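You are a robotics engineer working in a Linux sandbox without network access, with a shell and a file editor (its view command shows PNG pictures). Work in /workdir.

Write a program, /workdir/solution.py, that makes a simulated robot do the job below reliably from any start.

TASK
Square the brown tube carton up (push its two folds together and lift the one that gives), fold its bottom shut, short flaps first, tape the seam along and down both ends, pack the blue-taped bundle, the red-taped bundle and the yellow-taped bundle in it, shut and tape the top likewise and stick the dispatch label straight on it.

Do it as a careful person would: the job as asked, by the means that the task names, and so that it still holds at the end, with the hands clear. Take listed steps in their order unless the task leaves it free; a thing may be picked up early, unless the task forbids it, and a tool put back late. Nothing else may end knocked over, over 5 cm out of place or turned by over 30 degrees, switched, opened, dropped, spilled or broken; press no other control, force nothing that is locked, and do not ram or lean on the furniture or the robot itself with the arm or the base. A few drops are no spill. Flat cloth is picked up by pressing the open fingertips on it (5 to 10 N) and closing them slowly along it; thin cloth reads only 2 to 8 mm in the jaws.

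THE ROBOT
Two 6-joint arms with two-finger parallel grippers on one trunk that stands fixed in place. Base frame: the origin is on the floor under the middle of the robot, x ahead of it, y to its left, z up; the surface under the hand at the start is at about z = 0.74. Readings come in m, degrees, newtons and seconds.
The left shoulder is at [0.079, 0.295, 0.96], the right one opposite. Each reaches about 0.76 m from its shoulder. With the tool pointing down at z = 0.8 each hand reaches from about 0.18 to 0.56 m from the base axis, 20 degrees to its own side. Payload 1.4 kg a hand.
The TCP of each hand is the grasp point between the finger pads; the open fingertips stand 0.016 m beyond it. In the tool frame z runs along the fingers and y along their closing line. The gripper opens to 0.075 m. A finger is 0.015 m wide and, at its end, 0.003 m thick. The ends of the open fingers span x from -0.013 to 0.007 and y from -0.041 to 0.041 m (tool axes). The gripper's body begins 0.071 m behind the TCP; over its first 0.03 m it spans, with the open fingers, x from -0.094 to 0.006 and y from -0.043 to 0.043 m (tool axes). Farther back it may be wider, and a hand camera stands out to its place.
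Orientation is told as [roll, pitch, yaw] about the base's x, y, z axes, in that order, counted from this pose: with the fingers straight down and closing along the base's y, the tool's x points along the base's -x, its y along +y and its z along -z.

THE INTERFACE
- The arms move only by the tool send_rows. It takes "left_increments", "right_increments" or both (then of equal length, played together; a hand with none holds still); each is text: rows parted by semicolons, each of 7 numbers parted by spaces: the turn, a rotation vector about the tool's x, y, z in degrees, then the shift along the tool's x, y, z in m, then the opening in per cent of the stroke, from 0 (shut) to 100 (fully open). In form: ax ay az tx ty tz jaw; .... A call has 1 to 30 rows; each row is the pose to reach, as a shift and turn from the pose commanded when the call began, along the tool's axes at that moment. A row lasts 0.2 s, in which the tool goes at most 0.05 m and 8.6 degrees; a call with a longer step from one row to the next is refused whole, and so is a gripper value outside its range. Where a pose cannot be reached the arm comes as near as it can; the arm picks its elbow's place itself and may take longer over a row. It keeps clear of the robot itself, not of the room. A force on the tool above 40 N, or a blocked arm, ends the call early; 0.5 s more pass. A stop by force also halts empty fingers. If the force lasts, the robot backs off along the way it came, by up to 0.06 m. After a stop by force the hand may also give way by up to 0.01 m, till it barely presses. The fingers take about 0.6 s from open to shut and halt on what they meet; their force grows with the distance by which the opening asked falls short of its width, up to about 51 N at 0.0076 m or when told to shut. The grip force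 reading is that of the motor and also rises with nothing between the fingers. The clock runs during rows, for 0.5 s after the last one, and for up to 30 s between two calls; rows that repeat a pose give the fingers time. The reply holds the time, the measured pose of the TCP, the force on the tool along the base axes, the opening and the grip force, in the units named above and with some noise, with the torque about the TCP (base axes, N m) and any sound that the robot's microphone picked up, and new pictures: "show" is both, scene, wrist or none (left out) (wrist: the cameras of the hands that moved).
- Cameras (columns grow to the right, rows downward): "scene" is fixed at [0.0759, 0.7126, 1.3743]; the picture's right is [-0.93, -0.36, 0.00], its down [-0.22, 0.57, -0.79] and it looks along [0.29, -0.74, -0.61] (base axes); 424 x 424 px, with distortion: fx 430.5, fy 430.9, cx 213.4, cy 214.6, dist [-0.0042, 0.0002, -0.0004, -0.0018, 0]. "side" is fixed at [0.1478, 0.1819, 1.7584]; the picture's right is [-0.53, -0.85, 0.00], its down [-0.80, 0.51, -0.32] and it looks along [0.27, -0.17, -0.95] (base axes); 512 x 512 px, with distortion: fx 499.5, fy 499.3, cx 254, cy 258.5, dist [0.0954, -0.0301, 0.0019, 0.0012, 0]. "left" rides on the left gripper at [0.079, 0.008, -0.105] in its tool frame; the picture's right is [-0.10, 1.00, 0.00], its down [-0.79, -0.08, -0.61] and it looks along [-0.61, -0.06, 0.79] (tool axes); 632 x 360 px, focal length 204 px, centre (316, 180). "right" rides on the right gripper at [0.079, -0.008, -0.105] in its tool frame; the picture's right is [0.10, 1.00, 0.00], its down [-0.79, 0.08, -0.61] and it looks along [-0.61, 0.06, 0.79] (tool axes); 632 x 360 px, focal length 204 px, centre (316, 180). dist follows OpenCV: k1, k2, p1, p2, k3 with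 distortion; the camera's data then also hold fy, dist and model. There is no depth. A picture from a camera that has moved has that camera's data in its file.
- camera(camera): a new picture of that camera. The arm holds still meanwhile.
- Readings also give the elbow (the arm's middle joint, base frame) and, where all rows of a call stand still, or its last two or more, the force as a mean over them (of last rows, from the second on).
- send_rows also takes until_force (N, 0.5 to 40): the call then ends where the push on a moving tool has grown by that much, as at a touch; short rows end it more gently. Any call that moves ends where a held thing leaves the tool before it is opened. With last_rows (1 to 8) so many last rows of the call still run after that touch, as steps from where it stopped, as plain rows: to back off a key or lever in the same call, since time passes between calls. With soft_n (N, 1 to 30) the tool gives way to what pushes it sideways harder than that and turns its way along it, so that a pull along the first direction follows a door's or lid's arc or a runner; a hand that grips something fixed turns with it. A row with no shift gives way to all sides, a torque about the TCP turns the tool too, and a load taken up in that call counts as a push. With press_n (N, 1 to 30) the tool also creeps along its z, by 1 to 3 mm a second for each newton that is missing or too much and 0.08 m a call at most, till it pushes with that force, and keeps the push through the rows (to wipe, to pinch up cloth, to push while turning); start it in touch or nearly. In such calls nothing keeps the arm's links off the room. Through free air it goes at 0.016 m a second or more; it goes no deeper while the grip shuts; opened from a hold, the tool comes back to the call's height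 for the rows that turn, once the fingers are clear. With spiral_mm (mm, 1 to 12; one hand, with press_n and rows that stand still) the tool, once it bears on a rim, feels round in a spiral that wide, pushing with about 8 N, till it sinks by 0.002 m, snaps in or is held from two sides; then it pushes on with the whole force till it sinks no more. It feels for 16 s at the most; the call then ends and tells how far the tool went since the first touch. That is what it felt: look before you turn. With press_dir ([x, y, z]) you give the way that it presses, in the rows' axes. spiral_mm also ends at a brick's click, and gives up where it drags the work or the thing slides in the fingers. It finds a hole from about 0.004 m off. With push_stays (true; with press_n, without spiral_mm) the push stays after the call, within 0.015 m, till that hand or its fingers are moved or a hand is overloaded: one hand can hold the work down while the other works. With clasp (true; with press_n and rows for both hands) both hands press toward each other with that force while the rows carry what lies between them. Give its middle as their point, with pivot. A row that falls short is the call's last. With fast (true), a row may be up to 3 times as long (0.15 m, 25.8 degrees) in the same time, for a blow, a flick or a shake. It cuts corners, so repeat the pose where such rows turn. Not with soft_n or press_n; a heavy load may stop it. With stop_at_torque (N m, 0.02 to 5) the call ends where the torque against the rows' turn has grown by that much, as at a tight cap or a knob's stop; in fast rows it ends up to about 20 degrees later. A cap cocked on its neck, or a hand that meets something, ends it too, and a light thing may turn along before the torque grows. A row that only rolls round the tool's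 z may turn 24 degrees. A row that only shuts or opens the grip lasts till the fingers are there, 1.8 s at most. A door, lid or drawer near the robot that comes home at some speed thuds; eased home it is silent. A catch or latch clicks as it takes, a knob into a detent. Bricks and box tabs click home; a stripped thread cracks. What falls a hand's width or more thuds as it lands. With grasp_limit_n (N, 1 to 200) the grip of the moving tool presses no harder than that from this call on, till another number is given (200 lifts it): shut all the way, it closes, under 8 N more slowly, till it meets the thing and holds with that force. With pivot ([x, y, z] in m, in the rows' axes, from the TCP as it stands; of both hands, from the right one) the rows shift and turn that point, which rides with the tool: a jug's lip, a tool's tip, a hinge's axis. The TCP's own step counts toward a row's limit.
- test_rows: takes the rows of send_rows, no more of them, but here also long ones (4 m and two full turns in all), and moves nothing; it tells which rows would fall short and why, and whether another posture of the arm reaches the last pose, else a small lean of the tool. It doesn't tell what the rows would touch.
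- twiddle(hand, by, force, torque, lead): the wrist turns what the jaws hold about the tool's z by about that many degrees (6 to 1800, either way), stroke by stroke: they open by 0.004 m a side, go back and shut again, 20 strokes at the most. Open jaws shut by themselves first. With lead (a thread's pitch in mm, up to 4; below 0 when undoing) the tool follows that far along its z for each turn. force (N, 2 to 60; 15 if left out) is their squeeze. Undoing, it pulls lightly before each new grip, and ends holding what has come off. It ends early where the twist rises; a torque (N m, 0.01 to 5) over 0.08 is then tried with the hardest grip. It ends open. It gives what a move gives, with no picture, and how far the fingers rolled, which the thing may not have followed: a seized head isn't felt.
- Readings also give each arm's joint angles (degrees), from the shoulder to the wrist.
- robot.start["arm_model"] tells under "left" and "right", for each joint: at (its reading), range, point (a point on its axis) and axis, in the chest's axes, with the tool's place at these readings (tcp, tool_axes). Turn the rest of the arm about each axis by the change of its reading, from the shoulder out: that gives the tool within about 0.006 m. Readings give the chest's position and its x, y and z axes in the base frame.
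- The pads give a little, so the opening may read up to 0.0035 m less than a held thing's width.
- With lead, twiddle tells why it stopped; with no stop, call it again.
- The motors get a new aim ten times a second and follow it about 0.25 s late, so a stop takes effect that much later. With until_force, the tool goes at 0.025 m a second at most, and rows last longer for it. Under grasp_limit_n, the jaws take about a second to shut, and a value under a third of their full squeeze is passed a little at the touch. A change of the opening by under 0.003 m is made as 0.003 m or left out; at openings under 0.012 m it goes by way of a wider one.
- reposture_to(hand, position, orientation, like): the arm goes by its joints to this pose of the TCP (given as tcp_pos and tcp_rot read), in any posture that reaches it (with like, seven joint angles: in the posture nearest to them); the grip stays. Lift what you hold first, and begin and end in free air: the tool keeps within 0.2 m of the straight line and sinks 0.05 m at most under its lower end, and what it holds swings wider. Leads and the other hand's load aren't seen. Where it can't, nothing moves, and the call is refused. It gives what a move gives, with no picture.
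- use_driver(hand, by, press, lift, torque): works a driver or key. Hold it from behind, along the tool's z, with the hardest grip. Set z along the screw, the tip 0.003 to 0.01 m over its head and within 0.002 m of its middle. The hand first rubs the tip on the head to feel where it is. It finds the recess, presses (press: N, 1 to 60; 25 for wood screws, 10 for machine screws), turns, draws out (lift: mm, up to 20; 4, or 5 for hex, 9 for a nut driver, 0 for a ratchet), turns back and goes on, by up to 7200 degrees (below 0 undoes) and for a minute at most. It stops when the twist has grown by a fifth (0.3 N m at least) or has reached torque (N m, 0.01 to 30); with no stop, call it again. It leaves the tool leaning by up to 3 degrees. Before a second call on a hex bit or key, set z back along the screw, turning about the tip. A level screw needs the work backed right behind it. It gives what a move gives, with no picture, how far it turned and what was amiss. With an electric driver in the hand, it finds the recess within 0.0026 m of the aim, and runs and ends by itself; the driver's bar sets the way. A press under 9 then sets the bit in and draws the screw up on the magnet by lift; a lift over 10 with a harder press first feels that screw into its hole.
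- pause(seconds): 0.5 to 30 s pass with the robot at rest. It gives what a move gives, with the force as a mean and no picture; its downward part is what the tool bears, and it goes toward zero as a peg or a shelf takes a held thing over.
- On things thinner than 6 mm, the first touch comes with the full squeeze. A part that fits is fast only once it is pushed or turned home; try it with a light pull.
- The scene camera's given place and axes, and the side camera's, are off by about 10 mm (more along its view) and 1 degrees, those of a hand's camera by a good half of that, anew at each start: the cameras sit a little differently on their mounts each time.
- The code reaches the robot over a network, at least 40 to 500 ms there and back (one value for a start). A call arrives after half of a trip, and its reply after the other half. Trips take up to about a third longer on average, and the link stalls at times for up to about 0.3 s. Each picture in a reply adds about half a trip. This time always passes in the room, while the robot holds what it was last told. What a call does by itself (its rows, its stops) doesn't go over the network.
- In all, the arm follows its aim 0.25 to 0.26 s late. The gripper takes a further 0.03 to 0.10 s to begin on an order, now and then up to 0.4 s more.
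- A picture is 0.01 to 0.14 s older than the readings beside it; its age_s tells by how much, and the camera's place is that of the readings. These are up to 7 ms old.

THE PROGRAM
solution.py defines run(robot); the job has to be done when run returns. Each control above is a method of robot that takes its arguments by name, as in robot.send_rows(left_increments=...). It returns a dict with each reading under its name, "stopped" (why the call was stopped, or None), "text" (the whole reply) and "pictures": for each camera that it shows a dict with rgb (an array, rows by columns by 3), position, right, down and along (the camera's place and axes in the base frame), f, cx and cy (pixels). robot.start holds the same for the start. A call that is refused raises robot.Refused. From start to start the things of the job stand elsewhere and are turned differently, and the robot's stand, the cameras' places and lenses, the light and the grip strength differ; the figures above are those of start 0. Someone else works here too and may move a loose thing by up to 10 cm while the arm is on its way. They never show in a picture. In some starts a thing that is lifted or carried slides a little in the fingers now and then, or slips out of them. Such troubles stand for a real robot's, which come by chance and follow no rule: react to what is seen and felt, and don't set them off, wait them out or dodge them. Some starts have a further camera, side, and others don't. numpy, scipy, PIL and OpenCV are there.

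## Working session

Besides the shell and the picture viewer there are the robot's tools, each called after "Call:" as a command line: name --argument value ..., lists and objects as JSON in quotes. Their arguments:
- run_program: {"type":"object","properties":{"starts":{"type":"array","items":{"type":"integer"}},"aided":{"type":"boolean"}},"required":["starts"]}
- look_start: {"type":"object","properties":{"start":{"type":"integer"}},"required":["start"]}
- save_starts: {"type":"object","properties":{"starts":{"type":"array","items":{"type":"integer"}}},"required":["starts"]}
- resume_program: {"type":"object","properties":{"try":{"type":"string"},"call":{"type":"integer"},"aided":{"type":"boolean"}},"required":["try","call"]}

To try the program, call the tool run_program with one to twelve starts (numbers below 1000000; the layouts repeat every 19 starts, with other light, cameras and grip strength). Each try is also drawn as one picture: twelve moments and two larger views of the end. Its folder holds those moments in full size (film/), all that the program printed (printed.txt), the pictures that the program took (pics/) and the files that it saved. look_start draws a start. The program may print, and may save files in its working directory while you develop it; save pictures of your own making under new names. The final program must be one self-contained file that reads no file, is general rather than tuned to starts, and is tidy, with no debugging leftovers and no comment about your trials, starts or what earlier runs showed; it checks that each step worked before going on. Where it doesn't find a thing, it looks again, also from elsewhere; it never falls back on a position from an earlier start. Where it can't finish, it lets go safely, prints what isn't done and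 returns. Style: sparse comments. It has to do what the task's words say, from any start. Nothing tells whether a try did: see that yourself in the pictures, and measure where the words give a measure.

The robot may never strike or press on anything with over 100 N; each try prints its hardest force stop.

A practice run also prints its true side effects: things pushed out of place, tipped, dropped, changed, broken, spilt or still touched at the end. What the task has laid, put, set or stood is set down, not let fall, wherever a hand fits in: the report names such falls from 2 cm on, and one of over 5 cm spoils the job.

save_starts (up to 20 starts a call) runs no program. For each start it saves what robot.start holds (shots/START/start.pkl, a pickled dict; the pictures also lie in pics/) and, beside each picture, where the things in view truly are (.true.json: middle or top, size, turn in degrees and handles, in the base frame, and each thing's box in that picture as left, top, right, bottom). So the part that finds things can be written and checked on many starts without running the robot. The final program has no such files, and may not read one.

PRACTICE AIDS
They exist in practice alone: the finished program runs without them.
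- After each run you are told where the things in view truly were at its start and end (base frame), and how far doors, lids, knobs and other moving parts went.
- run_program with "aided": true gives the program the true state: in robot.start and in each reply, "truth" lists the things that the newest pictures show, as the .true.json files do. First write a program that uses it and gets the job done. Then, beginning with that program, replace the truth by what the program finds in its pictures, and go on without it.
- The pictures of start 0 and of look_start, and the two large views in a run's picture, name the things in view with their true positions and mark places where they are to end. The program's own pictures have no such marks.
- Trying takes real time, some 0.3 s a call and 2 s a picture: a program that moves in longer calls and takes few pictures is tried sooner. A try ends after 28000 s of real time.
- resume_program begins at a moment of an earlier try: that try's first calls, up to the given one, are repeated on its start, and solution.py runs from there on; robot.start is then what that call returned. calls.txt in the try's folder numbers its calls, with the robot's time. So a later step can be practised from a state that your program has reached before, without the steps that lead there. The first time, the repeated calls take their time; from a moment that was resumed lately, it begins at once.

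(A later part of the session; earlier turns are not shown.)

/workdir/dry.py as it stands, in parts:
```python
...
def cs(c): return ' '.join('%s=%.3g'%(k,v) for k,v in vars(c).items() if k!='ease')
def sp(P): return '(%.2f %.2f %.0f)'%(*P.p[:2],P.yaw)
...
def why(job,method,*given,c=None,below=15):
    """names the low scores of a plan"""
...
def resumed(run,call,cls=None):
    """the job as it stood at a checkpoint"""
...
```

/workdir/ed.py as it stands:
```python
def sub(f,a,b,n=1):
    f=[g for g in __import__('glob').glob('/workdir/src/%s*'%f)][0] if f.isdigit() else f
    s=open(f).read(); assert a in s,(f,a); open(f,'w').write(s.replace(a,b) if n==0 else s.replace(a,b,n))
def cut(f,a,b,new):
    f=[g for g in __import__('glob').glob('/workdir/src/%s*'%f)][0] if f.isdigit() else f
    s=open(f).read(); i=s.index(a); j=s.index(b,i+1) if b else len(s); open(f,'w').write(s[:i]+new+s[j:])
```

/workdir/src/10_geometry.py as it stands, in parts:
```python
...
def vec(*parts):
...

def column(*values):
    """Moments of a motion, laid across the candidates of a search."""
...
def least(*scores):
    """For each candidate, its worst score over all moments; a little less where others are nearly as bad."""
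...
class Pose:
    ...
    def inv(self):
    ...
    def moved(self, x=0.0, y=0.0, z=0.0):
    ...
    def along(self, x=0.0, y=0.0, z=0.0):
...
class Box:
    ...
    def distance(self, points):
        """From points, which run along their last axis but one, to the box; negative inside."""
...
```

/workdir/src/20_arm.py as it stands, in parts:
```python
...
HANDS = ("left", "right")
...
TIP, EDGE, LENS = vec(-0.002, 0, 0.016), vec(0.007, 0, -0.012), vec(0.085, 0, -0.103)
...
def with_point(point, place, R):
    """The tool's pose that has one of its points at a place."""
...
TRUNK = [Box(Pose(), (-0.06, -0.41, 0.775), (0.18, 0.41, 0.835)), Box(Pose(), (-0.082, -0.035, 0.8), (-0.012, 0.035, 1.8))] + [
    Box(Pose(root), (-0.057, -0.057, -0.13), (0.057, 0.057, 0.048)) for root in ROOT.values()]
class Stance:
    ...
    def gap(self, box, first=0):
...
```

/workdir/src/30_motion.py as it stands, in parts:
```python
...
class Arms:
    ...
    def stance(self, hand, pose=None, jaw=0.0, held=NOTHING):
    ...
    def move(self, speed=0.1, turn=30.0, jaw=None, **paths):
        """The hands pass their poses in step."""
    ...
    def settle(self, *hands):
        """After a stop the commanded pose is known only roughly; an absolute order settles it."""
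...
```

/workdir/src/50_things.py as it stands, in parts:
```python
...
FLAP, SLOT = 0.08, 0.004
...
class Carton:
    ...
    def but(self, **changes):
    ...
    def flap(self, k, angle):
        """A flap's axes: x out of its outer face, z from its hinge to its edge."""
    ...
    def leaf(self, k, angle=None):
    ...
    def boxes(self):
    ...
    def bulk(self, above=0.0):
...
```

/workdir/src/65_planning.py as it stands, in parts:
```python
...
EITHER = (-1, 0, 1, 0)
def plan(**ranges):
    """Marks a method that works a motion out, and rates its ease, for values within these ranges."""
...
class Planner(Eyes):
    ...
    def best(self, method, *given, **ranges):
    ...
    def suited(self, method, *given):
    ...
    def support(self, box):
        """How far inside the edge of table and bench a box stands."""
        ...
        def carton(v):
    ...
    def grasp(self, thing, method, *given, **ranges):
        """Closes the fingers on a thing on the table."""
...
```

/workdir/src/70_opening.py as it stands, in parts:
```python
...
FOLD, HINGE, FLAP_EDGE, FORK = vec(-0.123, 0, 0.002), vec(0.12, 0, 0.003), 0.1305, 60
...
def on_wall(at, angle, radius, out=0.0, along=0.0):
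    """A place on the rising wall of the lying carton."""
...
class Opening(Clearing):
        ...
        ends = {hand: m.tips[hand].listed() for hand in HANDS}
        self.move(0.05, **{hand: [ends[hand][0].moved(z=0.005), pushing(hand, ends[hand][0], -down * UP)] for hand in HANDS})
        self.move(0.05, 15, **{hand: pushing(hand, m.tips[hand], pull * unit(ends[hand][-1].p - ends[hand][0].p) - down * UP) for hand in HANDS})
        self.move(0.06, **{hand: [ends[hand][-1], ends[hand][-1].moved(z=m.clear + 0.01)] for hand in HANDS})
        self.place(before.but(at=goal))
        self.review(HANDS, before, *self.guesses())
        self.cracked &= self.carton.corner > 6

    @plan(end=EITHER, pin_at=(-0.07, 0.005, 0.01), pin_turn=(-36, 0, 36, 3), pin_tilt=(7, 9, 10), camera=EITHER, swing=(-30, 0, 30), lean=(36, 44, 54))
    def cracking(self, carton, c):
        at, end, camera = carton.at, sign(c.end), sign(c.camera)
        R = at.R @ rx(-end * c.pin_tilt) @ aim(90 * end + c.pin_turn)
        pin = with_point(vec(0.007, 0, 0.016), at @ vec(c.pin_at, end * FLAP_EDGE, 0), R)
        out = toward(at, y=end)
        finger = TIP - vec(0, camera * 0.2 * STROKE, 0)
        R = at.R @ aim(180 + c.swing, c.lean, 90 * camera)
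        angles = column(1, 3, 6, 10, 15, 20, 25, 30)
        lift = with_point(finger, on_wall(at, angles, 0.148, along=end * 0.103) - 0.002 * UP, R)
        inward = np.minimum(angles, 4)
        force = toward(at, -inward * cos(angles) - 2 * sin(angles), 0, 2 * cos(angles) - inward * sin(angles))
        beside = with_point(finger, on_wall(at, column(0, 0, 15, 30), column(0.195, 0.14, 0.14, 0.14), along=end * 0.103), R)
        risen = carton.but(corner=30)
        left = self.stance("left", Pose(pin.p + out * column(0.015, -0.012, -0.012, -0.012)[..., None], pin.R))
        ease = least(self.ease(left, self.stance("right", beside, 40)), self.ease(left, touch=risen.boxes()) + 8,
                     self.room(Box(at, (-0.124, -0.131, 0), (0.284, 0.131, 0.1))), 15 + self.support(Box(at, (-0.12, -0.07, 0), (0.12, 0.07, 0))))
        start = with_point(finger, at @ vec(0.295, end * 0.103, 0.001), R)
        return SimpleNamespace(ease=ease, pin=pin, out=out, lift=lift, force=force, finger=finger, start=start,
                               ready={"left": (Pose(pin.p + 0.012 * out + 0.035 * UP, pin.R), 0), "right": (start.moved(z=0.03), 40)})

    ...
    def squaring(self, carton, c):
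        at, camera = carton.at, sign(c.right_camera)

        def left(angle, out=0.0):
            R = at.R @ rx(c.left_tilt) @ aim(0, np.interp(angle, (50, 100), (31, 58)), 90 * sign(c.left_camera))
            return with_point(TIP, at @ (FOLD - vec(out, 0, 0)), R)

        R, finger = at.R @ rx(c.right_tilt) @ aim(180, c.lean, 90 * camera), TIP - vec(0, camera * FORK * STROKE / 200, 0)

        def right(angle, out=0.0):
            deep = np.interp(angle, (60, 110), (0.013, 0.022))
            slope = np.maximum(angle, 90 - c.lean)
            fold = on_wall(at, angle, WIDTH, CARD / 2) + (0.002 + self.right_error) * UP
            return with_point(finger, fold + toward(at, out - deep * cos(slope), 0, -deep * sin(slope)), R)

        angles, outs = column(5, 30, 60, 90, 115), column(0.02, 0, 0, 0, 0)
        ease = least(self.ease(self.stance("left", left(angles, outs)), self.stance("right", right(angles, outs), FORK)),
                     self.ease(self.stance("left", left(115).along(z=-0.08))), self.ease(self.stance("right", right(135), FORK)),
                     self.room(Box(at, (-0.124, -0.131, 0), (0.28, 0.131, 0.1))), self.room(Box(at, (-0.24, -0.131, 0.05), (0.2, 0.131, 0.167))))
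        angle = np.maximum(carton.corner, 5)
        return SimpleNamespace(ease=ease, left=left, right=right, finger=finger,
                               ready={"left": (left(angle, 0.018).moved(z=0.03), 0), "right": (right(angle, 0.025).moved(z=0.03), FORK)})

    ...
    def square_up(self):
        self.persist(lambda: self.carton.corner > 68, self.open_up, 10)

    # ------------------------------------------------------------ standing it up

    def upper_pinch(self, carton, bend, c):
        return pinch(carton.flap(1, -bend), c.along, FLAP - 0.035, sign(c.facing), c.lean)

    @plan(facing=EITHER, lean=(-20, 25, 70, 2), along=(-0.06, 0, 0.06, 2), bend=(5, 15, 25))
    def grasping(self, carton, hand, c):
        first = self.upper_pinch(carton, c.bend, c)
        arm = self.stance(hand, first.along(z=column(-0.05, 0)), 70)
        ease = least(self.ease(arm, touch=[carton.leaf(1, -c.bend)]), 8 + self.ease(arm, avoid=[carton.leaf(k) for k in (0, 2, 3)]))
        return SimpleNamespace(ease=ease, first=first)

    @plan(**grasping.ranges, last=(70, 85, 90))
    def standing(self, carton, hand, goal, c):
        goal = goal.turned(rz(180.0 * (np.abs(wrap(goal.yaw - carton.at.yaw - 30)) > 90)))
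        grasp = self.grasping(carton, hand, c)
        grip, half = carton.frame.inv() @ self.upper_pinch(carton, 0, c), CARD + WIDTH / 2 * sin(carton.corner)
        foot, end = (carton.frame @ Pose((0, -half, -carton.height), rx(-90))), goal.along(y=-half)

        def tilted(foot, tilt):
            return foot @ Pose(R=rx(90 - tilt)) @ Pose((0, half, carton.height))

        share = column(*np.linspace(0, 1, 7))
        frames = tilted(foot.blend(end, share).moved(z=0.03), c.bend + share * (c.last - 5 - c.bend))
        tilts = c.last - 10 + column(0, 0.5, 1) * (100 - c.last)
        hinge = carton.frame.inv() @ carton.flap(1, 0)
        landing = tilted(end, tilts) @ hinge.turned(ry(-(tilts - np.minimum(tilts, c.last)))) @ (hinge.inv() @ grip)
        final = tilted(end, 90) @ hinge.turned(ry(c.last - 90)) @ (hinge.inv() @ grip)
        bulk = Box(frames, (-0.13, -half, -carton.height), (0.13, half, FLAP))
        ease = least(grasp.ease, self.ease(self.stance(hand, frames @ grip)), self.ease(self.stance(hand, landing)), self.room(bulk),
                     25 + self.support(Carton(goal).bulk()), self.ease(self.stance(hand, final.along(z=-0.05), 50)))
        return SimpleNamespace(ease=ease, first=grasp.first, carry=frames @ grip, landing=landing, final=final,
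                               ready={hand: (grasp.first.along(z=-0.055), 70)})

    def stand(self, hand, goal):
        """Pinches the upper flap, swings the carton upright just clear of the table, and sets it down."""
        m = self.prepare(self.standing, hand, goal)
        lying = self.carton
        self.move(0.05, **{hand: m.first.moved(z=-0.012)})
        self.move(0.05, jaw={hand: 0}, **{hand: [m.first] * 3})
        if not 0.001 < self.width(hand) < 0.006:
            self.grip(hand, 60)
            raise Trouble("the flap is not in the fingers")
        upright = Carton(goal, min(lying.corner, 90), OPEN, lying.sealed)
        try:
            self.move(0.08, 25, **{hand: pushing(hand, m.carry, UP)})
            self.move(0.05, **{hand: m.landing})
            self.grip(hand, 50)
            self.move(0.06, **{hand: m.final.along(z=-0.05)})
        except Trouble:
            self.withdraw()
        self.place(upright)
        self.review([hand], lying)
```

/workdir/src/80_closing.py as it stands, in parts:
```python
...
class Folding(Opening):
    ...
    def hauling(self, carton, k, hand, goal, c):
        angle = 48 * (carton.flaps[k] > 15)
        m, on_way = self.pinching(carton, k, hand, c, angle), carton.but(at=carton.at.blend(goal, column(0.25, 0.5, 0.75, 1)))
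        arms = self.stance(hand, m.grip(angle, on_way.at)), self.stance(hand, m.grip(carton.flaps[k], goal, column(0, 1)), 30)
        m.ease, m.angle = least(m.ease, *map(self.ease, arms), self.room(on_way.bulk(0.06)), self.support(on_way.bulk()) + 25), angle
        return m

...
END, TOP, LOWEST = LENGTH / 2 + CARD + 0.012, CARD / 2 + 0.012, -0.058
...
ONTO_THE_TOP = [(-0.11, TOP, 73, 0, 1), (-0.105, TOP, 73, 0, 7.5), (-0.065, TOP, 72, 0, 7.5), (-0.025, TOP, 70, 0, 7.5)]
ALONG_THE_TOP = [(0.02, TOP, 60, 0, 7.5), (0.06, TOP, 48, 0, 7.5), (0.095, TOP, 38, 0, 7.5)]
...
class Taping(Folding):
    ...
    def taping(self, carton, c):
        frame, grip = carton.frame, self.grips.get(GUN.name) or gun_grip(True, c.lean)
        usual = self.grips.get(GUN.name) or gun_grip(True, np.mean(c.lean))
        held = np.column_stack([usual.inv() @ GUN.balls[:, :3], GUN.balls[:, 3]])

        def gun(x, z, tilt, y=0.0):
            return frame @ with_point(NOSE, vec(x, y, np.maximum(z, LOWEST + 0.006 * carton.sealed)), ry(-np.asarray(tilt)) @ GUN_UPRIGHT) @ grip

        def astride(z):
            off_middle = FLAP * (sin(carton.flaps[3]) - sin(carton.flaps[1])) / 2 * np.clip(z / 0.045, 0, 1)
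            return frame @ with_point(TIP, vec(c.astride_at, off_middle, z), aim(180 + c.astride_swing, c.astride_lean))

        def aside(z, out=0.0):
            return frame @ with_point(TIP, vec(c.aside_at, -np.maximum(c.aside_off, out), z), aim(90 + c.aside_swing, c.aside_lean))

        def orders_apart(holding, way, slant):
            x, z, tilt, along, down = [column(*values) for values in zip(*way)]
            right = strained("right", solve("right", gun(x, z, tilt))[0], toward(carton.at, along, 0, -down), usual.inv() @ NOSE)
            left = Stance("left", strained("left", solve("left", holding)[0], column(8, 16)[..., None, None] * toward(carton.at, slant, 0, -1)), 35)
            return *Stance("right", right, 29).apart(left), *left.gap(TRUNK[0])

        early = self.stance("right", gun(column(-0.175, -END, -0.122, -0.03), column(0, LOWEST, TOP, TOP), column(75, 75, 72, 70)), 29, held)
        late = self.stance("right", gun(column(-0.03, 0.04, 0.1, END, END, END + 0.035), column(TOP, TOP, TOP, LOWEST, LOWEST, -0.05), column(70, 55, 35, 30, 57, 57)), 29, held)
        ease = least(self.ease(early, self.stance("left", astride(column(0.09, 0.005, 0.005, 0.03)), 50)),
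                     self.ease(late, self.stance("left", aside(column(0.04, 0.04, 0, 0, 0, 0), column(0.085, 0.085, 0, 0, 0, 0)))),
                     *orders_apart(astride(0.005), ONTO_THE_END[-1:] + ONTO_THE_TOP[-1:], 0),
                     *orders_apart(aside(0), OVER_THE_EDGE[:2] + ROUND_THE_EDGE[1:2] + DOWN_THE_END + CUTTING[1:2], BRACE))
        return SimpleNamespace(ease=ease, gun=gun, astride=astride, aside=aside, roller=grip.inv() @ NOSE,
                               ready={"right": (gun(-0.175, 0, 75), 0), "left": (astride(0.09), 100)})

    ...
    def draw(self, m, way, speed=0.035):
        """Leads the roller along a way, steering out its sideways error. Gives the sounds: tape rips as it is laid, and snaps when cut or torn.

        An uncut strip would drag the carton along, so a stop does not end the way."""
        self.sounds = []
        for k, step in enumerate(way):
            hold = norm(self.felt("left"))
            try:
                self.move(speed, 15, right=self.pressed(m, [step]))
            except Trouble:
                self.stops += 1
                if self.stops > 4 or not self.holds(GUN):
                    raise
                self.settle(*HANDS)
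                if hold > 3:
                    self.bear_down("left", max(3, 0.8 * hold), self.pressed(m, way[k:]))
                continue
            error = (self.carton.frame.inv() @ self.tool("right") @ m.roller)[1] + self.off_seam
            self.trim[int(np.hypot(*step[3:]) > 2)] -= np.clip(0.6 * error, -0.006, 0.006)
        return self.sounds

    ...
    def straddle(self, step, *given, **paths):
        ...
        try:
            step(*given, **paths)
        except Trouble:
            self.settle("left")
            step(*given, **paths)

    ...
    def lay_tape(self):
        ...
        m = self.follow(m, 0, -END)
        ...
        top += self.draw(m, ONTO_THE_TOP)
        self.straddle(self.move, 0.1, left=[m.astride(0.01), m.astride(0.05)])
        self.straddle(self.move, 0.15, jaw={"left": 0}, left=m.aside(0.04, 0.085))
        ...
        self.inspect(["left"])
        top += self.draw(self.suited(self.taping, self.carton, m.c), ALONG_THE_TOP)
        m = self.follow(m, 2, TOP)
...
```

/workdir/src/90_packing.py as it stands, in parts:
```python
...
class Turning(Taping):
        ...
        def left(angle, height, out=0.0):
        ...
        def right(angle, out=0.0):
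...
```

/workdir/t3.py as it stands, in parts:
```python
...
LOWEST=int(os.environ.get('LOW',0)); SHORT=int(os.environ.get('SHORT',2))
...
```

```bash
cd /workdir && ./rg 141_start38 102 260 170 "plan |^ *[0-9]+ [LR]\[" | head -50; echo; ./rg 141_start38 251 260 190 | head -20; echo; ./rg 141_start46 165 240 190 "plan (grasp)" | head -60
```

```text
 102 check blue bundle True (0.277 0.555 111.5) true(0.260 0.557 0.758 23.0)
 102 == square_up
 102 OPEN_UP t=149
 102 plan squaring -9 [left_tilt=0.0627 left_camera=-0.198 right_tilt=11.9 right_camera=1 lean=26] 0.4s
 102 plan cracking -35 [end=-0.996 pin_at=0.00346 pin_turn=0.0452 pin_tilt=10 camera=1 swing=10.2 lean=45.5] 0.5s
 102 plan grasping 27 [facing=1 lean=3.28 along=0.013 bend=21.9] 0.1s
 102 spot (0.329 0.194 -93.6) 4 9.5s
 102 SLIDE (0.329 0.194 -93.6) t=149
 102 plan sliding 44 [left_along=0.00566 left_yaw=-49.1 left_lean=15.5 right_along=-0.00436 right_yaw=54.3 right_lean=15.9] 0.4s
 103 L[281 557 814.1] f[-0.1 0.1 0.8] r1 w0.0 van(-78 614 755 0)
 105 R[274 -402 982.6] f[-0.2 0.2 1.5] r1 w0.0 
 110 inspect True L(0.351 -0.060 -102.6) c2 f[0 -1 0 -1] share [0.98] n 676 true(0.345 -0.054 0.742 -101.0)
 111 L[371 26 745.1] f[0.4 -0.3 -4.4] r5 w0.0 R[324 -161 755.5] f[1.8 1.2 -12.7] r12 w0.0 
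 112 L[334 285 745.6] f[-0.2 0.6 -1.3] r4 w0.0 R[324 91 760.2] f[-0. 3.2 -8.] r14 w0.0 car(320 198 742 -90)
 113 L[339 278 803.4] f[-0.4 -0.1 2.1] r2 w0.0 R[319 88 804.4] f[-0.6 0.2 1.5] r3 w0.0 
 117 inspect True L(0.331 0.193 -91.4) c4 f[-1 3 3 -1] share [0.86] n 686 true(0.320 0.198 0.742 -90.0)
 117 OPEN_UP t=182
 117 plan squaring 9 [left_tilt=2.89 left_camera=-0.897 right_tilt=-0.013 right_camera=0.641 lean=30] 0.4s
 117 plan cracking -3 [end=0.648 pin_at=0.00641 pin_turn=-36 pin_tilt=8.46 camera=0.979 swing=-30 lean=44.2] 0.5s
 117 plan grasping 28 [facing=0.61 lean=53.5 along=-0.0167 bend=15.5] 0.1s
 117 spot (0.329 0.196 -93.2) 3 9.9s
 117 CRACK t=182
 117 plan cracking -3 [end=0.648 pin_at=0.00641 pin_turn=-36 pin_tilt=8.46 camera=0.979 swing=-30 lean=44.2] 0.5s
 119 R[318 89 805.9] f[-0.4 -0.1 1.3] r3 w30.0 
 124 inspect True L(0.331 0.194 -91.4) c1 f[1 1 2 -1] share [0.92] n 566 true(0.320 0.198 0.742 -90.0)
 125 L[478 179 732.4] f[-0.1 0.2 -1.7] r8 w0.0 R[437 -95 768.9] f[2. 4.8 -6.] r30 w30.0 
 126 L[477 179 735.5] f[0.4 0. 1.2] r2 w0.0 R[437 -96 770.9] f[1.3 3.6 -2.2] r23 w30.0 
 127 L[478 179 736.6] f[0.4 0. 0.5] r2 w0.0 R[437 -95 770.8] f[1.3 4.1 -2.7] r24 w30.0 
 128 L[478 179 736.6] f[0.4 0.1 0.5] r1 w0.0 R[437 -95 771.1] f[1.4 3.9 -2.6] r23 w30.0 
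 129 L[471 178 737.4] f[0.2 -0. 1.5] r11 w0.0 
 130 L[466 179 737.3] f[0.1 -0.1 1.1] r6 w0.0 
 131 L[461 178 737.9] f[-0. -0. 0.5] r4 w0.0 car(314 196 742 -90)
 132 L[461 177 734.9] f[-0.4 -0.1 -3.7] r5 w0.0 
 133 L[460 177 734.5] f[-0.7 0. -11.3] r14 w0.0 
 134 R[440 -92 769.1] f[3. 9. -6.6] r25 w30.0 
 135 R[441 -92 768.8] f[2.1 8.3 -5.4] r17 w30.0 
 136 R[441 -92 768.4] f[2.1 8.3 -5.4] r23 w30.0 
 137 R[442 -89 763.6] f[2.3 10.6 -6.2] r21 w30.0 
 138 R[432 -78 752.7] f[0.7 4.4 -1.9] r7 w30.0 
 139 R[432 -78 753.0] f[1. 4.9 -2.8] r6 w30.0 
 140 R[419 -57 808.5] f[0.9 5.8 1.2] r7 w30.5 car(311 210 743 -92) bt-2 ft-3 lt4 lw20 rt3
 141 L[481 179 805.6] f[0.1 -0. -0.5] r10 w0.0 car(309 233 754 -92) lt1 lw10
 142 R[434 -94 801.7] f[-0.4 -0.7 0.3] r3 w30.0 car(310 236 742 -91) ft-0 lw2 rt1 lab(518 -234 823 -88)
 146 inspect True L(0.323 0.232 -91.8) c2 f[1 1 2 -1] share [0.92] n 526 true(0.310 0.236 0.742 -91.0)
 146 OPEN_UP t=228
 146 plan squaring -15 [left_tilt=1.41 left_camera=-0.674 right_tilt=0.0327 right_camera=0.315 lean=30] 0.4s
 146 spot (0.362 0.186 -89.6) 12 6.8s
 146 SLIDE (0.362 0.186 -89.6) t=228
 146 plan sliding 48 [left_along=0.00926 left_yaw=-39.6 left_lean=15.7 right_along=-0.00246 right_yaw=63.5 right_lean=17] 0.4s
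 148 R[433 -95 801.4] f[-0. -0.3 0.3] r1 w0.0 lab(518 -234 815 -88)

 251 inspect True L(0.323 0.199 -90.7) c82 f[0 4 3 -3] share [0.86] n 631 true(0.313 0.202 0.742 -89.0)
 251 == stand_up
 251 plan grasping 29 [facing=0.473 lean=52.5 along=-0.0236 bend=15.4] 0.1s
 251 spot (0.392 -0.021 98.8) 32 10.3s
 251 STAND right (0.392 -0.021 98.8) t=400
 251 plan standing 28 [facing=0.861 lean=52.7 along=-0.0206 bend=16.8 last=85] 1.2s
 252 R[328 80 947.4] f[-0.1 -1.1 1.4] r2 w52.4 
 256 inspect True L(0.329 0.198 -91.6) c74 f[2 3 0 -4] share [0.75] n 461 true(0.313 0.202 0.743 -89.0)
 257 R[235 137 907.9] f[1.2 1.1 -1.5] r5 w52.1 car(365 229 743 -100) bb6 lw58
 258 R[233 137 912.9] f[-0.2 -0. -0.4] r2 w0.0 bb2
 259 R[233 137 913.7] f[-0.3 -0.4 -0.2] r2 w44.6 
 259 TROUBLE in stand: the flap is not in the fingers
 259 FREE_HANDS t=425

 165 inspect True L(0.318 0.188 -92.1) c80 f[4 1 -3 -5] share [0.67] n 422 true(0.321 0.186 0.742 -93.0)
 165 == stand_up
 165 plan grasping 27 [facing=0.405 lean=54.9 along=-0.0152 bend=15.8] 0.1s
 165 spot (0.391 0.002 96.9) 30 10.5s
 165 STAND right (0.391 0.002 96.9) t=302
 165 plan standing 27 [facing=0.845 lean=54.1 along=-0.0162 bend=18.4 last=84.9] 1.3s
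 166 R[315 68 944.7] f[0.1 -0.4 0.8] r1 w52.4 
 170 inspect False L(0.318 0.188 -92.1) c80 f[4 1 -3 -5] share [0.48] n 236 true(0.321 0.186 0.742 -93.0)
 170 TROUBLE in stand: the carton is not where it was
 170 FREE_HANDS t=322
 173 R[186 96 962.8] f[-0.5 -0.9 -0.2] r1 w52.4 lw70
 179 locate None L(0.318 0.193 -92.0) c68 f[-1 1 3 0] share [0.74, 0.76, 0.73, 0.33, 0.32] n 199 true(0.321 0.186 0.742 -93.0)
 179 OPEN_UP t=336
 179 plan squaring 1 [left_tilt=16.5 left_camera=-0.886 right_tilt=0.0278 right_camera=0.692 lean=30] 0.4s
 179 SQUARE t=336
 179 plan squaring 1 [left_tilt=16.5 left_camera=-0.886 right_tilt=0.0278 right_camera=0.692 lean=30] 0.4s
 181 R[240 71 1026.9] f[-0.2 -0. 0.3] r3 w45.3 
 186 inspect True L(0.311 0.187 -91.7) c69 f[0 0 2 0] share [0.64] n 335 true(0.321 0.186 0.742 -93.0)
 187 L[315 315 747.7] f[0.3 -0.1 0.5] r2 w0.0 R[306 16 889.0] f[-0.1 0.5 -0.9] r3 w45.3 
 188 L[314 319 738.8] f[0.1 0.1 -4.5] r6 w0.0 
 189 L[311 314 740.4] f[0. -2.8 -2.2] r3 w0.0 R[309 53 893.5] f[-0.2 1.3 -0.8] r3 w45.4 lw78
 190 L[312 316 739.9] f[0.4 -0.7 -2.2] r2 w0.0 R[308 150 871.5] f[0.1 2.1 -3.7] r5 w45.6 car(319 179 744 -93) lw123
 191 R[309 149 870.7] f[0.1 1.4 -4.8] r5 w45.6 
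 192 L[305 385 782.7] f[-0.2 0.7 0.6] r3 w0.0 
 194 R[308 73 943.1] f[0.1 -1.1 1.6] r2 w45.3 car(319 185 742 -93) lw86
 198 inspect True L(0.316 0.189 -93.4) c85 f[-6 1 -3 -3] share [0.76] n 471 true(0.319 0.185 0.742 -93.0)
 198 plan grasping 25 [facing=0.318 lean=56.7 along=-0.0195 bend=15.8] 0.1s
 198 spot (0.389 0.002 95.7) 28 10.7s
 198 STAND right (0.389 0.002 95.7) t=368
 198 plan standing 25 [facing=0.883 lean=55.8 along=-0.0231 bend=18.6 last=85] 1.1s
 199 R[308 74 945.0] f[-0.1 -1.1 1.4] r1 w52.4 
 203 inspect True L(0.314 0.190 -93.3) c80 f[-8 1 -3 -3] share [0.8] n 378 true(0.319 0.185 0.742 -93.0)
 204 R[216 152 927.3] f[1.9 1. -2.8] r6 w52.0 car(340 193 742 -94) bb8 lw92
 205 R[218 144 918.9] f[0.3 -0.2 0.] r2 w0.0 bb2 lw86
 206 R[220 145 927.5] f[0.7 0.6 -1.5] r1 w44.4 bb4
 206 TROUBLE in stand: the flap is not in the fingers
 206 FREE_HANDS t=395
 209 R[198 116 970.3] f[-2.1 -2.2 1.] r3 w44.5 bb2
 215 locate None L(0.338 0.201 -92.3) c83 f[-7 1 0 -3] share [0.29, 0.25, 0.22, 0.68, 0.69, 0.68, 0.68, 0.69] n 572 true(0.342 0.193 0.742 -93.0)
 215 plan grasping 29 [facing=0.587 lean=52.4 along=-0.0188 bend=15.6] 0.1s
 215 spot (0.379 0.016 99.5) 34 10.3s
 215 STAND right (0.379 0.016 99.5) t=407
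 215 plan standing 29 [facing=0.751 lean=52.3 along=-0.0193 bend=15.6 last=85.1] 1.2s
 217 R[243 64 1024.6] f[-0. -0.4 0.5] r1 w52.5 
 221 inspect True L(0.337 0.200 -92.4) c80 f[-8 0 0 -3] share [0.81] n 444 true(0.342 0.193 0.742 -93.0)
 222 R[240 166 924.1] f[1.5 0.3 -3.1] r7 w52.4 car(371 205 742 -94) bb9 lw92
 223 R[242 157 916.7] f[0.4 0.1 -0.1] r1 w0.0 car(374 205 742 -93) bb2 lw86
 224 R[242 158 925.0] f[0.9 0.5 -1.7] r1 w44.5 bb6
 224 TROUBLE in stand: the flap is not in the fingers
 224 FREE_HANDS t=445
 227 R[212 124 970.7] f[-0.4 -0.6 0.1] r4 w44.7 bb2 lw84
 239 locate None L(0.363 0.209 -92.4) c84 f[-3 1 0 -11] share [0.31, 0.26, 0.25, 0.69, 0.68, 0.68, 0.68, 0.67] n 585 true(0.374 0.205 0.742 -93.0)
 239 plan grasping 34 [facing=0.896 lean=46.4 along=-0.0218 bend=15.6] 0.1s
 239 spot (0.384 -0.024 101.1) 36 9.7s
 239 STAND right (0.384 -0.024 101.1) t=473
 239 plan standing 34 [facing=0.742 lean=46.4 along=-0.0217 bend=15.5 last=83.7] 1.2s
```

```bash
cd /workdir && ./rg 141_start38 339 351 330 "plan (grasp)" | tail -9; echo; ./rg 141_start38 645 664 330 | head -26; echo; ./rg 141_start38 951 997 330 "plan (haul|wield)|true \[|heard" | tail -22; sed -n 1,68p src/50_things.py
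```

```text
 339 SQUARE t=562
 339 plan squaring 2 [left_tilt=15.8 left_camera=-1 right_tilt=0.0632 right_camera=0.822 lean=30] 0.4s
 342 R[438 -87 804.2] f[0.1 -0.5 0.7] r2 w45.1 
 348 inspect True L(0.323 0.203 -91.0) c12 f[-2 4 4 1] share [0.89] n 427 true(0.311 0.206 0.742 -90.0)
 349 L[324 331 748.5] f[0.2 -0.5 -0.5] r2 w0.0 R[319 -66 775.8] f[-0.1 1.4 -2.3] r3 w45.1 
 350 L[321 337 737.7] f[0.6 -0.8 -5.1] r7 w0.0 
 <351 left hand out of reach, approached as far as the arm can: row 12 (row 12: the arm would meet the robot's body; short by 0.003 m an
 351 L[320 333 738.9] f[0. 0. 0.] r12 w0.0 R[322 -22 794.7] f[0. 0. 0.] r13 w45.6 car(311 219 742 -89) lw21
 351 TROUBLE in move: a move was cut short (out of reach)

 <645 heard: rip, rip, rip
 645 true [25 1 14] h59 n[1 1] | est [18 4 10] h60 | f[-0.5 -1.6 -8.8] l[6 -86 36] [1.2 -0.7 1.6] r[-1.4 -0.1 5.3] 
 <646 heard: rip, rip
 646 true [65 6 14] h47 n[1 1] | est [56 6 11] h48 | f[-1.1 -2.2 -9.] l[6 -86 37] [1.2 -0.6 1.5] r[-0.3 0.6 4.8] 
 <647 heard: rip, rip
 647 true [100 8 13] h36 n[1 0] | est [91 5 12] h38 | f[-1. -1.8 -8.3] l[6 -86 37] [1.2 -0.6 1.5] r[-2.3 1.1 2.3] 
 648 L[386 -13 924.1] f[-0.4 0.1 -4.5] r7 w0.0 
 649 L[382 -11 921.0] f[-1.3 0.5 -15.5] r17 w0.0 
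 650 true [112 7 16] h33 n[1 0] | est [104 4 14] h35 | f[0.1 -0.3 -7.3] l[14 -22 1] [1.4 0.4 -15.5] r[-1.2 0.4 3.3] 
 651 true [122 6 15] h33 n[0 0] | est [111 2 16] h35 | f[-1. -1.3 -2.4] l[14 -22 1] [1.5 0.3 -15.4] r[1.7 -2.1 -3.5] 
 652 true [147 9 15] h31 n[0 0] | est [136 4 17] h33 | f[-0.6 -0.1 -0.1] l[14 -22 1] [1.5 0.3 -15.4] r[-1.8 0.8 -4.1] 
 <653 right hand out of reach, approached as far as the arm can: row 3 (row 3: the arm would meet the robot's body; short by 0.006 m and
 653 true [152 8 10] h30 n[0 -1] | est [141 2 12] h32 | f[-2.9 -2.1 -5.3] l[14 -22 1] [1.3 0.4 -15.6] r[-0.8 1.1 -3.4] 
 653 TROUBLE in move: a move was cut short (out of reach)
 656 true [150 16 -10] h30 n[0 3] | est [140 11 -8] h32 | f[-1.1 -0.4 -1.4] l[10 -23 2] [0.2 0.4 -12.2] r[-0.1 0.3 -2.6] 
 <657 right hand out of reach, approached as far as the arm can: row 1 (row 1: the arm would meet the robot's body; short by 0.003 m and
 657 true [151 15 -11] h30 n[0 3] | est [141 11 -10] h32 | f[-3.1 -2. -5.5] l[9 -23 2] [0.4 0.3 -11.9] r[0.9 -0.1 -2.8] 
 657 TROUBLE in move: a move was cut short (out of reach)
 660 true [151 26 -32] h30 n[0 6] | est [141 21 -30] h31 | f[-0.9 -0.3 -0.9] l[7 -21 2] [0.3 0.2 -9.3] r[0.4 -0.8 -4.8] 
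 661 true [141 8 -12] h28 n[1 0] | est [129 3 -11] h29 | f[-0.6 -0.2 0.] l[7 -23 2] [0.2 0.4 -9.5] r[-0.8 0.8 -4.4] 
 <662 heard: rip
 662 true [134 11 -11] h27 n[3 0] | est [120 6 -8] h28 | f[-4.4 -0.1 -0.4] l[7 -23 2] [0.2 0.4 -9.5] r[5.5 -0.6 -3.2] 
 <663 heard: rip
 663 true [134 9 -21] h27 n[3 0] | est [120 4 -19] h28 | f[-4.4 -0. -0.5] l[7 -23 2] [0.2 0.4 -9.5] r[3.2 0.1 -2.3] 
 <664 heard: rip
 664 true [134 9 -54] h28 n[3 0] | est [121 4 -51] h28 | f[-5. -0.2 -0.9] l[7 -22 2] [0.2 0.4 -9.5] r[3.9 0.6 -1.8] 

 983 true [-137 -5 -27] h73 n[2 0] | est [-137 1 -30] h75 | f[6.3 0.4 0.1] l[74 -9 -2] [-3. 0.3 -16.] r[-7.3 -0.5 -6.] 
 <984 heard: rip
 984 true [-137 -4 -10] h73 n[2 0] | est [-137 1 -12] h75 | f[6.2 -0.1 -0.1] l[74 -9 -2] [-3. 0.3 -16.] r[-6.8 0.6 -6.9] 
 985 true [-135 -5 -9] h73 n[2 0] | est [-140 1 -11] h74 | f[1.9 0.2 -0.2] l[74 -9 -2] [-3. 0.3 -16.] r[-1.1 0.1 -3.3] 
 986 L[340 5 843.1] f[0.3 -0.5 -13.3] r14 w26.5 
 987 true [-130 -6 13] h74 n[2 -1] | est [-138 1 13] h74 | f[0.5 0.9 0.4] l[74 -9 -2] [-0.4 0.1 -13.1] r[0.5 0.2 -8.3] 
 988 true [-122 -7 23] h74 n[2 -1] | est [-129 -1 22] h74 | f[0.5 1.2 0.5] l[74 -9 -2] [-0.4 0.1 -13.1] r[-0.6 -0.2 -5.2] 
 989 true [-106 -8 25] h74 n[1 -1] | est [-114 -1 24] h74 | f[-0.4 -0.9 -1.7] l[74 -9 -2] [-0.4 0.1 -13.1] r[-4.9 -4.9 -5.] 
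 990 true [-98 -7 11] h73 n[1 1] | est [-105 0 10] h74 | f[-0.5 -1.4 -2.5] l[74 -9 -2] [-0.4 0.1 -13.1] r[-2.3 -0.8 -1.4] 
 <991 heard: rip
 991 true [-95 -7 10] h74 n[2 1] | est [-101 1 7] h74 | f[-0.1 -0.7 -8.5] l[74 -10 -2] [-0.4 0.1 -13.1] r[0.2 0. 3.1] 
 <992 heard: rip
 992 true [-61 -4 11] h71 n[2 1] | est [-64 2 8] h73 | f[0.5 0.8 -6.6] l[74 -10 -2] [-0.4 0.1 -13.1] r[-3. -2.6 1.7] 
 <993 heard: rip
 993 true [-19 -6 11] h70 n[3 1] | est [-25 2 8] h70 | f[0.3 -0.4 -7.8] l[74 -10 -3] [-0.3 0.1 -13.] r[-1.1 2.4 -0.8] 
 <994 left hand out of reach, approached as far as the arm can: row 7 (row 7: the arm would meet the other arm; short by 0.016 m and 0.0
 994 L[352 -10 864.2] f[0. 0. 0.] r1 w26.2 
 994 TROUBLE in move: a move was cut short (out of reach)
 <996 left hand out of reach, approached as far as the arm can: row 3 (row 3: the arm would meet the other arm; short by 0.013 m and 0.0
 996 L[352 -8 866.5] f[0. 0. 0.] r3 w26.2 
 996 TROUBLE in move: a move was cut short (out of reach)
 996 FREE_HANDS t=1636


# ---------------------------------------------------------------- the things

CARD = 0.0036
LENGTH, WIDTH, DEPTH = 0.24, 0.16, 0.101
HALF = ((LENGTH + CARD) / 2, (WIDTH + CARD) / 2)
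SPAN = (WIDTH / 2, LENGTH / 2) * 2
FLAP, SLOT = 0.08, 0.004

# The carton's x points to the robot's left or toward the robot, so the flaps are the left, near, right and far one.
SIDES = ("left", "near", "right", "far")
OPEN, CREASED, TRAPPED, FOLDED, SHUT = (0, 0, 0, 0), (50, 0, 50, 0), (85, 0, 85, 35), (85, 42, 85, 42), (90, 90, 90, 90)
FLAP_STAGES = (OPEN, (0, 0, 50, 0), CREASED, TRAPPED, FOLDED, SHUT)


class Carton:
    """Stands at a spot, its lower end open or sealed. The frame is in the middle of the upper mouth, x along the seam.

    Sides count round from +x, so 0 and 2 are the short ones."""

    def __init__(self, at, corner=90.0, flaps=OPEN, sealed=False):
        self.at, self.corner, self.flaps, self.sealed = at, corner, tuple(flaps), sealed
        self.height = DEPTH + 0.001 + (CARD if sealed else FLAP)
        self.frame = self.mouth()

    def mouth(self):
        return self.at.along(z=self.height)

    def but(self, **changes):
        return type(self)(**{"at": self.at, "corner": self.corner, "flaps": self.flaps, "sealed": self.sealed, **changes})

    def reversed(self):
        return self.but(at=self.at.turned(rz(180)), flaps=self.flaps[2:] + self.flaps[:2])

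    def wall(self, k):
        """The middle of a wall's upper edge: x outward, y along the edge."""
        slant = vec(cos(self.corner), sin(self.corner), 0)
        middle, facing = (vec(LENGTH / 2, 0, 0), self.corner - 90) if k % 2 == 0 else (WIDTH / 2 * slant, 90)
        return self.frame @ (Pose(R=rz(180 * (k // 2))) @ Pose(middle, rz(facing)).along(CARD / 2))

    def flap(self, k, angle):
        """A flap's axes: x out of its outer face, z from its hinge to its edge."""
        return self.wall(k).along(z=-CARD * (k % 2 == 0)).turned(ry(-np.asarray(angle)))

    def shapes(self):
        solids = []
        for k, half in enumerate(SPAN):
            lower = self.wall(k).along(z=-DEPTH + CARD * (k % 2 == 0)).turned(rx(180) @ ry(-90 * self.sealed))
            solids.append(slab(self.wall(k), (-CARD / 2, -half, -DEPTH), (CARD / 2, half, 0)))
            solids += [slab(pose, (-CARD / 2, SLOT - half, 0), (CARD / 2, half - SLOT, FLAP)) for pose in (self.flap(k, self.flaps[k]), lower)]
        return [("card", solids)]

    def walls(self):
        return [Box(self.wall(k), (-CARD / 2, -half, -self.height), (CARD / 2, half, 0)) for k, half in enumerate(SPAN)]

    def leaf(self, k, angle=None):
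        flap = self.flap(k, self.flaps[k] if angle is None else angle)
        return Box(flap, (-CARD / 2, SLOT - SPAN[k], 0), (CARD / 2, SPAN[k] - SLOT, FLAP))

    def boxes(self):
        return self.walls() + [self.leaf(k) for k in range(4)]

    def bulk(self, above=0.0):
        return Box(self.frame, (-HALF[0] - CARD / 2, -HALF[1] - CARD / 2, -self.height), (HALF[0] + CARD / 2, HALF[1] + CARD / 2, above))


class Lying(Carton):
```

```bash
cd /workdir && sed -n 1,74p src/70_opening.py | grep -n "def pinch" -A 6; cat > p.py <<'EOF'
from dry import *
import dry; dry.PARAMS=1
for run,call in (('141_start38',117),('141_start38',339),('141_start46',120),('141_start46',146),('141_start52',146)):
    job=resumed(run,call); c=job.carton
    print(run,call,sp(c.at),sp(job.at['label']),sp(job.at['leaflet']))
    print('  ',why(job,job.cracking,c.but(corner=2)))
    print('  ',why(job,job.squaring,c))
EOF
./py p.py; ./rg 141_start52 146 172 170 | head -32
```

```text
64:def pinch(flap, along, radius, facing, lean):
65-    return with_point(TIP, flap @ vec(0, along, radius), flap.R @ aim(90 * facing, lean))
66-
67-
68-class Opening(Clearing):
69-    cracked, pin_height, right_error, packed = False, 0.0055, 0.0, ()
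70-
141_start38 117 (0.33 0.19 -91) (0.52 -0.24 1) (0.56 0.08 -2)
   cracking -3 [end=0.648 pin_at=0.00641 pin_turn=-36 pin_tilt=8.46 camera=0.979 swing=-30 lean=44.2] 1:R.5-label0@0=-2 2:L.16-touch1@1=-1 1:R.12-label1@0=0 1:L.23-leaflet0@0=1
   squaring 9 [left_tilt=2.89 left_camera=-0.897 right_tilt=-0.013 right_camera=0.641 lean=30] 1:L.23-red0@4=11 1:L.17-table@4=12
141_start38 339 (0.32 0.20 -91) (0.52 -0.24 1) (0.56 0.08 -2)
   cracking 3 [end=0.461 pin_at=0.00299 pin_turn=34.8 pin_tilt=8.72 camera=0.694 swing=28.2 lean=36.3] 1:R.14-label0@0=4 1:L.23-leaflet0@0=6 2:L.23-leaflet0@0=6 1:R.16-label1@0=11
   squaring 2 [left_tilt=15.8 left_camera=-1 right_tilt=0.0632 right_camera=0.822 lean=30] 1:L.23-red0@4=3 1:L.17-blue0@4=10 1:L.20-trunk0@1=12 1:L.17-table@4=12
141_start46 120 (0.33 0.15 -90) (0.57 -0.18 -19) (0.57 0.11 1)
   cracking 8 [end=0.372 pin_at=0.01 pin_turn=36 pin_tilt=8.23 camera=0.711 swing=-28.7 lean=45.7] 1:L.23-leaflet0@0=9 2:L.23-leaflet0@0=9 1:R.5-label1@1=12 1:R.5-label0@0=15
   squaring 12 [left_tilt=4.85 left_camera=-0.695 right_tilt=0.00945 right_camera=0.85 lean=30] 1:L.17-table@4=12
141_start46 146 (0.32 0.18 -89) (0.57 -0.18 -19) (0.57 0.11 1)
   cracking 6 [end=0.822 pin_at=0.00773 pin_turn=18.8 pin_tilt=8.64 camera=0.956 swing=-11.5 lean=41.8] 1:R.5-label1@0=7 1:L.23-leaflet0@0=9 2:L.23-leaflet0@0=9 3:room-trunk@0=11
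   squaring 4 [left_tilt=8.37 left_camera=-0.538 right_tilt=-0.0227 right_camera=0.0749 lean=30] 1:L.23-red0@4=5 1:L.20-trunk0@0=10 5:room-trunk@0=10 4:room-trunk@0=11
141_start52 146 (0.35 0.16 -82) (0.58 -0.36 3) (0.56 0.03 1)
   cracking 17 [end=1 pin_at=-0.07 pin_turn=36 pin_tilt=8.88 camera=0.669 swing=-18.8 lean=43.5] 
   squaring 10 [left_tilt=3.39 left_camera=-0.519 right_tilt=-0.00326 right_camera=0.0807 lean=30] 1:L.17-table@4=12 5:room-trunk@0=12
 146 inspect True L(0.347 0.160 -82.1) c2 f[3 -1 -2 4] share [0.81] n 543 true(0.338 0.162 0.742 -81.0)
 146 OPEN_UP t=203
 146 plan squaring 10 [left_tilt=3.39 left_camera=-0.519 right_tilt=-0.00326 right_camera=0.0807 lean=30] 0.4s
 146 plan cracking 17 [end=1 pin_at=-0.07 pin_turn=36 pin_tilt=8.88 camera=0.669 swing=-18.8 lean=43.5] 0.5s
 146 plan grasping 43 [facing=0.644 lean=37.3 along=-0.0284 bend=15.2] 0.1s
 146 CRACK t=203
 146 plan cracking 17 [end=1 pin_at=-0.07 pin_turn=36 pin_tilt=8.88 camera=0.669 swing=-18.8 lean=43.5] 0.5s
 148 R[361 72 805.0] f[-0.4 -0. 1.1] r2 w30.1 
 153 inspect True L(0.338 0.161 -80.6) c3 f[3 1 -2 4] share [0.75] n 446 true(0.338 0.162 0.742 -81.0)
 154 L[471 261 734.6] f[-0.1 -0. -2.7] r6 w0.0 R[487 -104 749.4] f[0.5 1.1 -3.2] r7 w29.7 
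 155 L[470 259 738.3] f[0.3 0.1 1.9] r1 w0.0 R[491 -102 753.8] f[-0.1 -0.4 0.8] r7 w30.1 
 156 L[472 261 740.3] f[0.2 -0. 0.5] r6 w0.0 
 157 L[465 259 739.9] f[0.1 -0.2 0.4] r10 w0.0 
 158 L[460 259 740.6] f[0.1 -0.2 0.2] r5 w0.0 
 159 L[455 257 740.7] f[-0.1 -0.3 -0.4] r3 w0.0 car(334 160 742 -80)
 160 L[455 259 736.7] f[-0.3 -0.4 -4.1] r8 w0.0 
 161 L[455 258 735.8] f[-0.7 -0.3 -11.1] r14 w0.0 
 162 R[484 -91 751.2] f[-0. 0.1 -0.1] r1 w30.1 
 163 R[484 -90 750.5] f[0.6 3.8 -2.1] r7 w30.1 
 164 R[484 -90 750.3] f[0.5 4.3 -2.3] r6 w30.1 
 165 R[484 -90 750.4] f[0.5 4.3 -2.3] r6 w30.1 
 166 R[479 -58 820.4] f[-1.2 4.1 1.1] r5 w30.4 lw32 rt2
 167 L[473 261 803.2] f[0.2 0.2 2.2] r1 w0.0 car(324 183 755 -80) lw17
 168 R[490 -103 800.7] f[0.1 -0.7 0.5] r2 w30.1 car(323 184 742 -80) lw6
 172 inspect True L(0.324 0.178 -79.9) c5 f[3 2 5 1] share [0.69] n 363 true(0.323 0.184 0.742 -80.0)
 172 OPEN_UP t=239
 172 plan squaring -8 [left_tilt=-1.47 left_camera=-0.28 right_tilt=-0.0155 right_camera=0.419 lean=30] 0.4s
 172 spot (0.349 0.138 -87.5) 12 7.3s
 172 SLIDE (0.349 0.138 -87.5) t=239
 172 plan sliding 45 [left_along=-0.000585 left_yaw=-57 left_lean=15.8 right_along=0.00392 right_yaw=38.5 right_lean=15.1] 0.4s
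```

```bash
cd /workdir && sed -n 52,66p src/70_opening.py; cat > p.py <<'EOF'
from dry import *
import dry; dry.PARAMS=1
job=resumed('141_start38',117); c=job.carton
m=job.best(job.cracking,c)
print(cs(m.c), job.at['label'].p, job.at['label'].yaw)
for dz in (0,0.01,0.02,0.03):
    s=job.stance('right',m.start.moved(z=dz),40)
    for b in job.boxes['label']:
        d=1000*(b.distance(s.centres)-s.radii); i=np.argsort(d)[:3]; print(dz,m.start.moved(z=dz).p.round(3),[(int(k),round(float(d[k]))) for k in i], (job.at['label'].inv()@s.centres[i[0]]).round(3))
EOF
./py p.py; ls runs/141_start38/film | head -20; ls runs/141_start38/pics | grep png | awk -F_ '$1>=120 && $1<=160' | tr '\n' ' '
```

```text
FOLD, HINGE, FLAP_EDGE, FORK = vec(-0.123, 0, 0.002), vec(0.12, 0, 0.003), 0.1305, 60


def toward(at, x=0.0, y=0.0, z=0.0):
    return act(at.R, vec(x, y, z))


def on_wall(at, angle, radius, out=0.0, along=0.0):
    """A place on the rising wall of the lying carton."""
    return at @ (HINGE + vec(radius * cos(angle) + out * sin(angle), along, radius * sin(angle) - out * cos(angle)))


def pinch(flap, along, radius, facing, lean):
    return with_point(TIP, flap @ vec(0, along, radius), flap.R @ aim(90 * facing, lean))

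end=0.648 pin_at=0.00641 pin_turn=-36 pin_tilt=8.46 camera=0.979 swing=-30 lean=44.2 [ 0.518 -0.244  0.74 ] 0.7592663303237258
0 [ 0.425 -0.103  0.763] [(11, 8), (5, 11), (12, 17)] [-0.056  0.048  0.045]
0 [ 0.425 -0.103  0.763] [(12, 1), (11, 17), (18, 22)] [-0.069  0.028  0.061]
0.01 [ 0.425 -0.103  0.773] [(11, 8), (5, 16), (12, 17)] [-0.056  0.048  0.055]
0.01 [ 0.425 -0.103  0.773] [(12, -4), (11, 8), (14, 27)] [-0.069  0.028  0.071]
0.02 [ 0.425 -0.103  0.783] [(11, 8), (12, 18), (5, 23)] [-0.056  0.048  0.065]
0.02 [ 0.425 -0.103  0.783] [(12, -3), (11, 0), (14, 27)] [-0.069  0.028  0.081]
0.03 [ 0.425 -0.103  0.793] [(11, 8), (12, 21), (5, 32)] [-0.056  0.048  0.075]
0.03 [ 0.425 -0.103  0.793] [(11, -2), (12, 2), (14, 29)] [-0.056  0.048  0.075]
00_0s.png
01_798s.png
02_1055s.png
03_1322s.png
04_1417s.png
05_1502s.png
06_1556s.png
07_1769s.png
08_1813s.png
09_1925s.png
10_1949s.png
11_2021s.png
126_left.png 127_right.png 128_scene.png 129_side.png 134_left.png 135_right.png 136_scene.png 137_side.png 142_left.png 143_right.png 144_scene.png 145_side.png 
```

```bash
cd /workdir && cp -r src old/src_141 && cat > e1.py <<'EOF'
from ed import *
# grasp of the upper flap
cut('70', "    @plan(facing=EITHER, lean=(-20, 25, 70, 2)", "    @plan(**grasping.ranges", '''    @plan(facing=EITHER, lean=(-20, 25, 70, 2), along=(-0.06, 0, 0.06, 2), bend=(5, 15, 25), slant=(-1.5, 0, 1.5, 2))
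    def grasping(self, carton, hand, c):
        first = self.upper_pinch(carton, c.bend, c)

        def astride(out):
            return with_point(TIP, carton.flap(1, 2) @ vec(0, c.along + c.slant * out, FLAP - 0.035 + out), first.R)

        arm = self.stance(hand, astride(column(0.05, 0)), 70)
        ease = least(self.ease(arm, touch=[carton.leaf(1, 2)]), 8 + self.ease(arm, avoid=[carton.leaf(k) for k in (0, 2, 3)]))
        return SimpleNamespace(ease=ease, first=first, astride=astride)

''')
sub('70', "first=grasp.first, carry=frames @ grip, landing=landing, final=final,\n                               ready={hand: (grasp.first.along(z=-0.055), 70)})",
    "grasp=grasp, carry=frames @ grip, landing=landing, final=final, ready={hand: (grasp.astride(0.05), 70)})")
sub('70', "        self.move(0.05, **{hand: m.first.moved(z=-0.012)})\n        self.move(0.05, jaw={hand: 0}, **{hand: [m.first] * 3})",
    "        self.move(0.05, **{hand: [m.grasp.astride(0.05), m.grasp.astride(0)]})\n        self.move(0.05, jaw={hand: 0}, **{hand: [m.grasp.first] * 3})")
# crack
sub('70', "swing=(-30, 0, 30), lean=(36, 44, 54))", "swing=(-42, 0, 42, 7), lean=(36, 44, 54))")
sub('70', "beside = with_point(finger, on_wall(at, column(0, 0, 15, 30), column(0.195, 0.14, 0.14, 0.14), along=end * 0.103), R)",
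    "beside = with_point(finger, on_wall(at, column(10, 5, 0, 0, 15, 30), column(0.18, 0.18, 0.18, 0.14, 0.14, 0.14), along=end * 0.103), R)")
sub('70', "column(0.015, -0.012, -0.012, -0.012)[..., None]", "column(0.015, 0.015, 0.015, -0.012, -0.012, -0.012)[..., None]")
# square
sub('70', "        ease = least(self.ease(self.stance(\"left\", left(angles, outs)), self.stance(\"right\", right(angles, outs), FORK)),\n",
    "        backing = self.stance(\"left\", left(angles, outs))\n        ease = least(self.ease(backing, self.stance(\"right\", right(angles, outs), FORK)), backing.gap(TRUNK[0]) - 15,\n")
# taping
sub('80', "self.support(on_way.bulk()) + 25), angle", "self.support(on_way.bulk()) + 40), angle")
sub('80', """self.stance("right", gun(column(-0.03, 0.04, 0.1, END, END, END + 0.035), column(TOP, TOP, TOP, LOWEST, LOWEST, -0.05), column(70, 55, 35, 30, 57, 57)), 29, held)""",
    """self.stance("right", gun(column(-0.03, 0.04, 0.1, END + 0.008, END, END, END + 0.035), column(TOP, TOP, TOP, 0.004, LOWEST, LOWEST, -0.05),
                                        column(70, 55, 35, 30, 30, 57, 57)), 29, held)""")
sub('80', "aside(column(0.04, 0.04, 0, 0, 0, 0), column(0.085, 0.085, 0, 0, 0, 0))", "aside(column(0.04, 0.04, 0, 0, 0, 0, 0), column(0.085, 0.085, 0, 0, 0, 0, 0))")
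sub('80', """            self.settle("left")
            step(*given, **paths)""", """            self.settle(*HANDS)
            step(*given, **paths)""")
sub('80', "left=[m.astride(0.01), m.astride(0.05)])", "left=[m.astride(0.01), m.astride(0.035).along(z=-0.012)])")
sub('80', "top += self.draw(self.suited(self.taping, self.carton, m.c), ALONG_THE_TOP)", "top += self.draw(self.suited(self.taping, self.carton, m.c), ONTO_THE_TOP[-1:] + ALONG_THE_TOP)")
EOF
./py e1.py && (time LOW=2 python3 t3.py 0 3 8 10 2>&1 | cut -c1-1500)
```

```text
0: lift 1 {wielding 1 } tape 1 {taping 1 2:R.33-trunk1@3=1 2:apart@3=13 1:apart@3=14 1:R.24-label0@0=14} 140s
3: trap 5 gun(0.63 -0.18 60) 1 {turning 1 1:Rreach@0=-1 1:R.20-table@1=10} lift -6 {wielding -6 1:Rq6@0=-3 1:Rreach@0=-3} tape -2 {taping -2 1:Rreach@0=-2 2:apart@3=8} topple 5 standr(0.46 0.11 102) 2 lift 2 {wielding 2 1:Rq6@0=2} gun(0.77 -0.07 50) 3 137s
8: lift 4 tape 4 119s
10: lift 4 tape 4 143s
real	4m43.655s
user	8m51.094s
sys	0m2.084s
```

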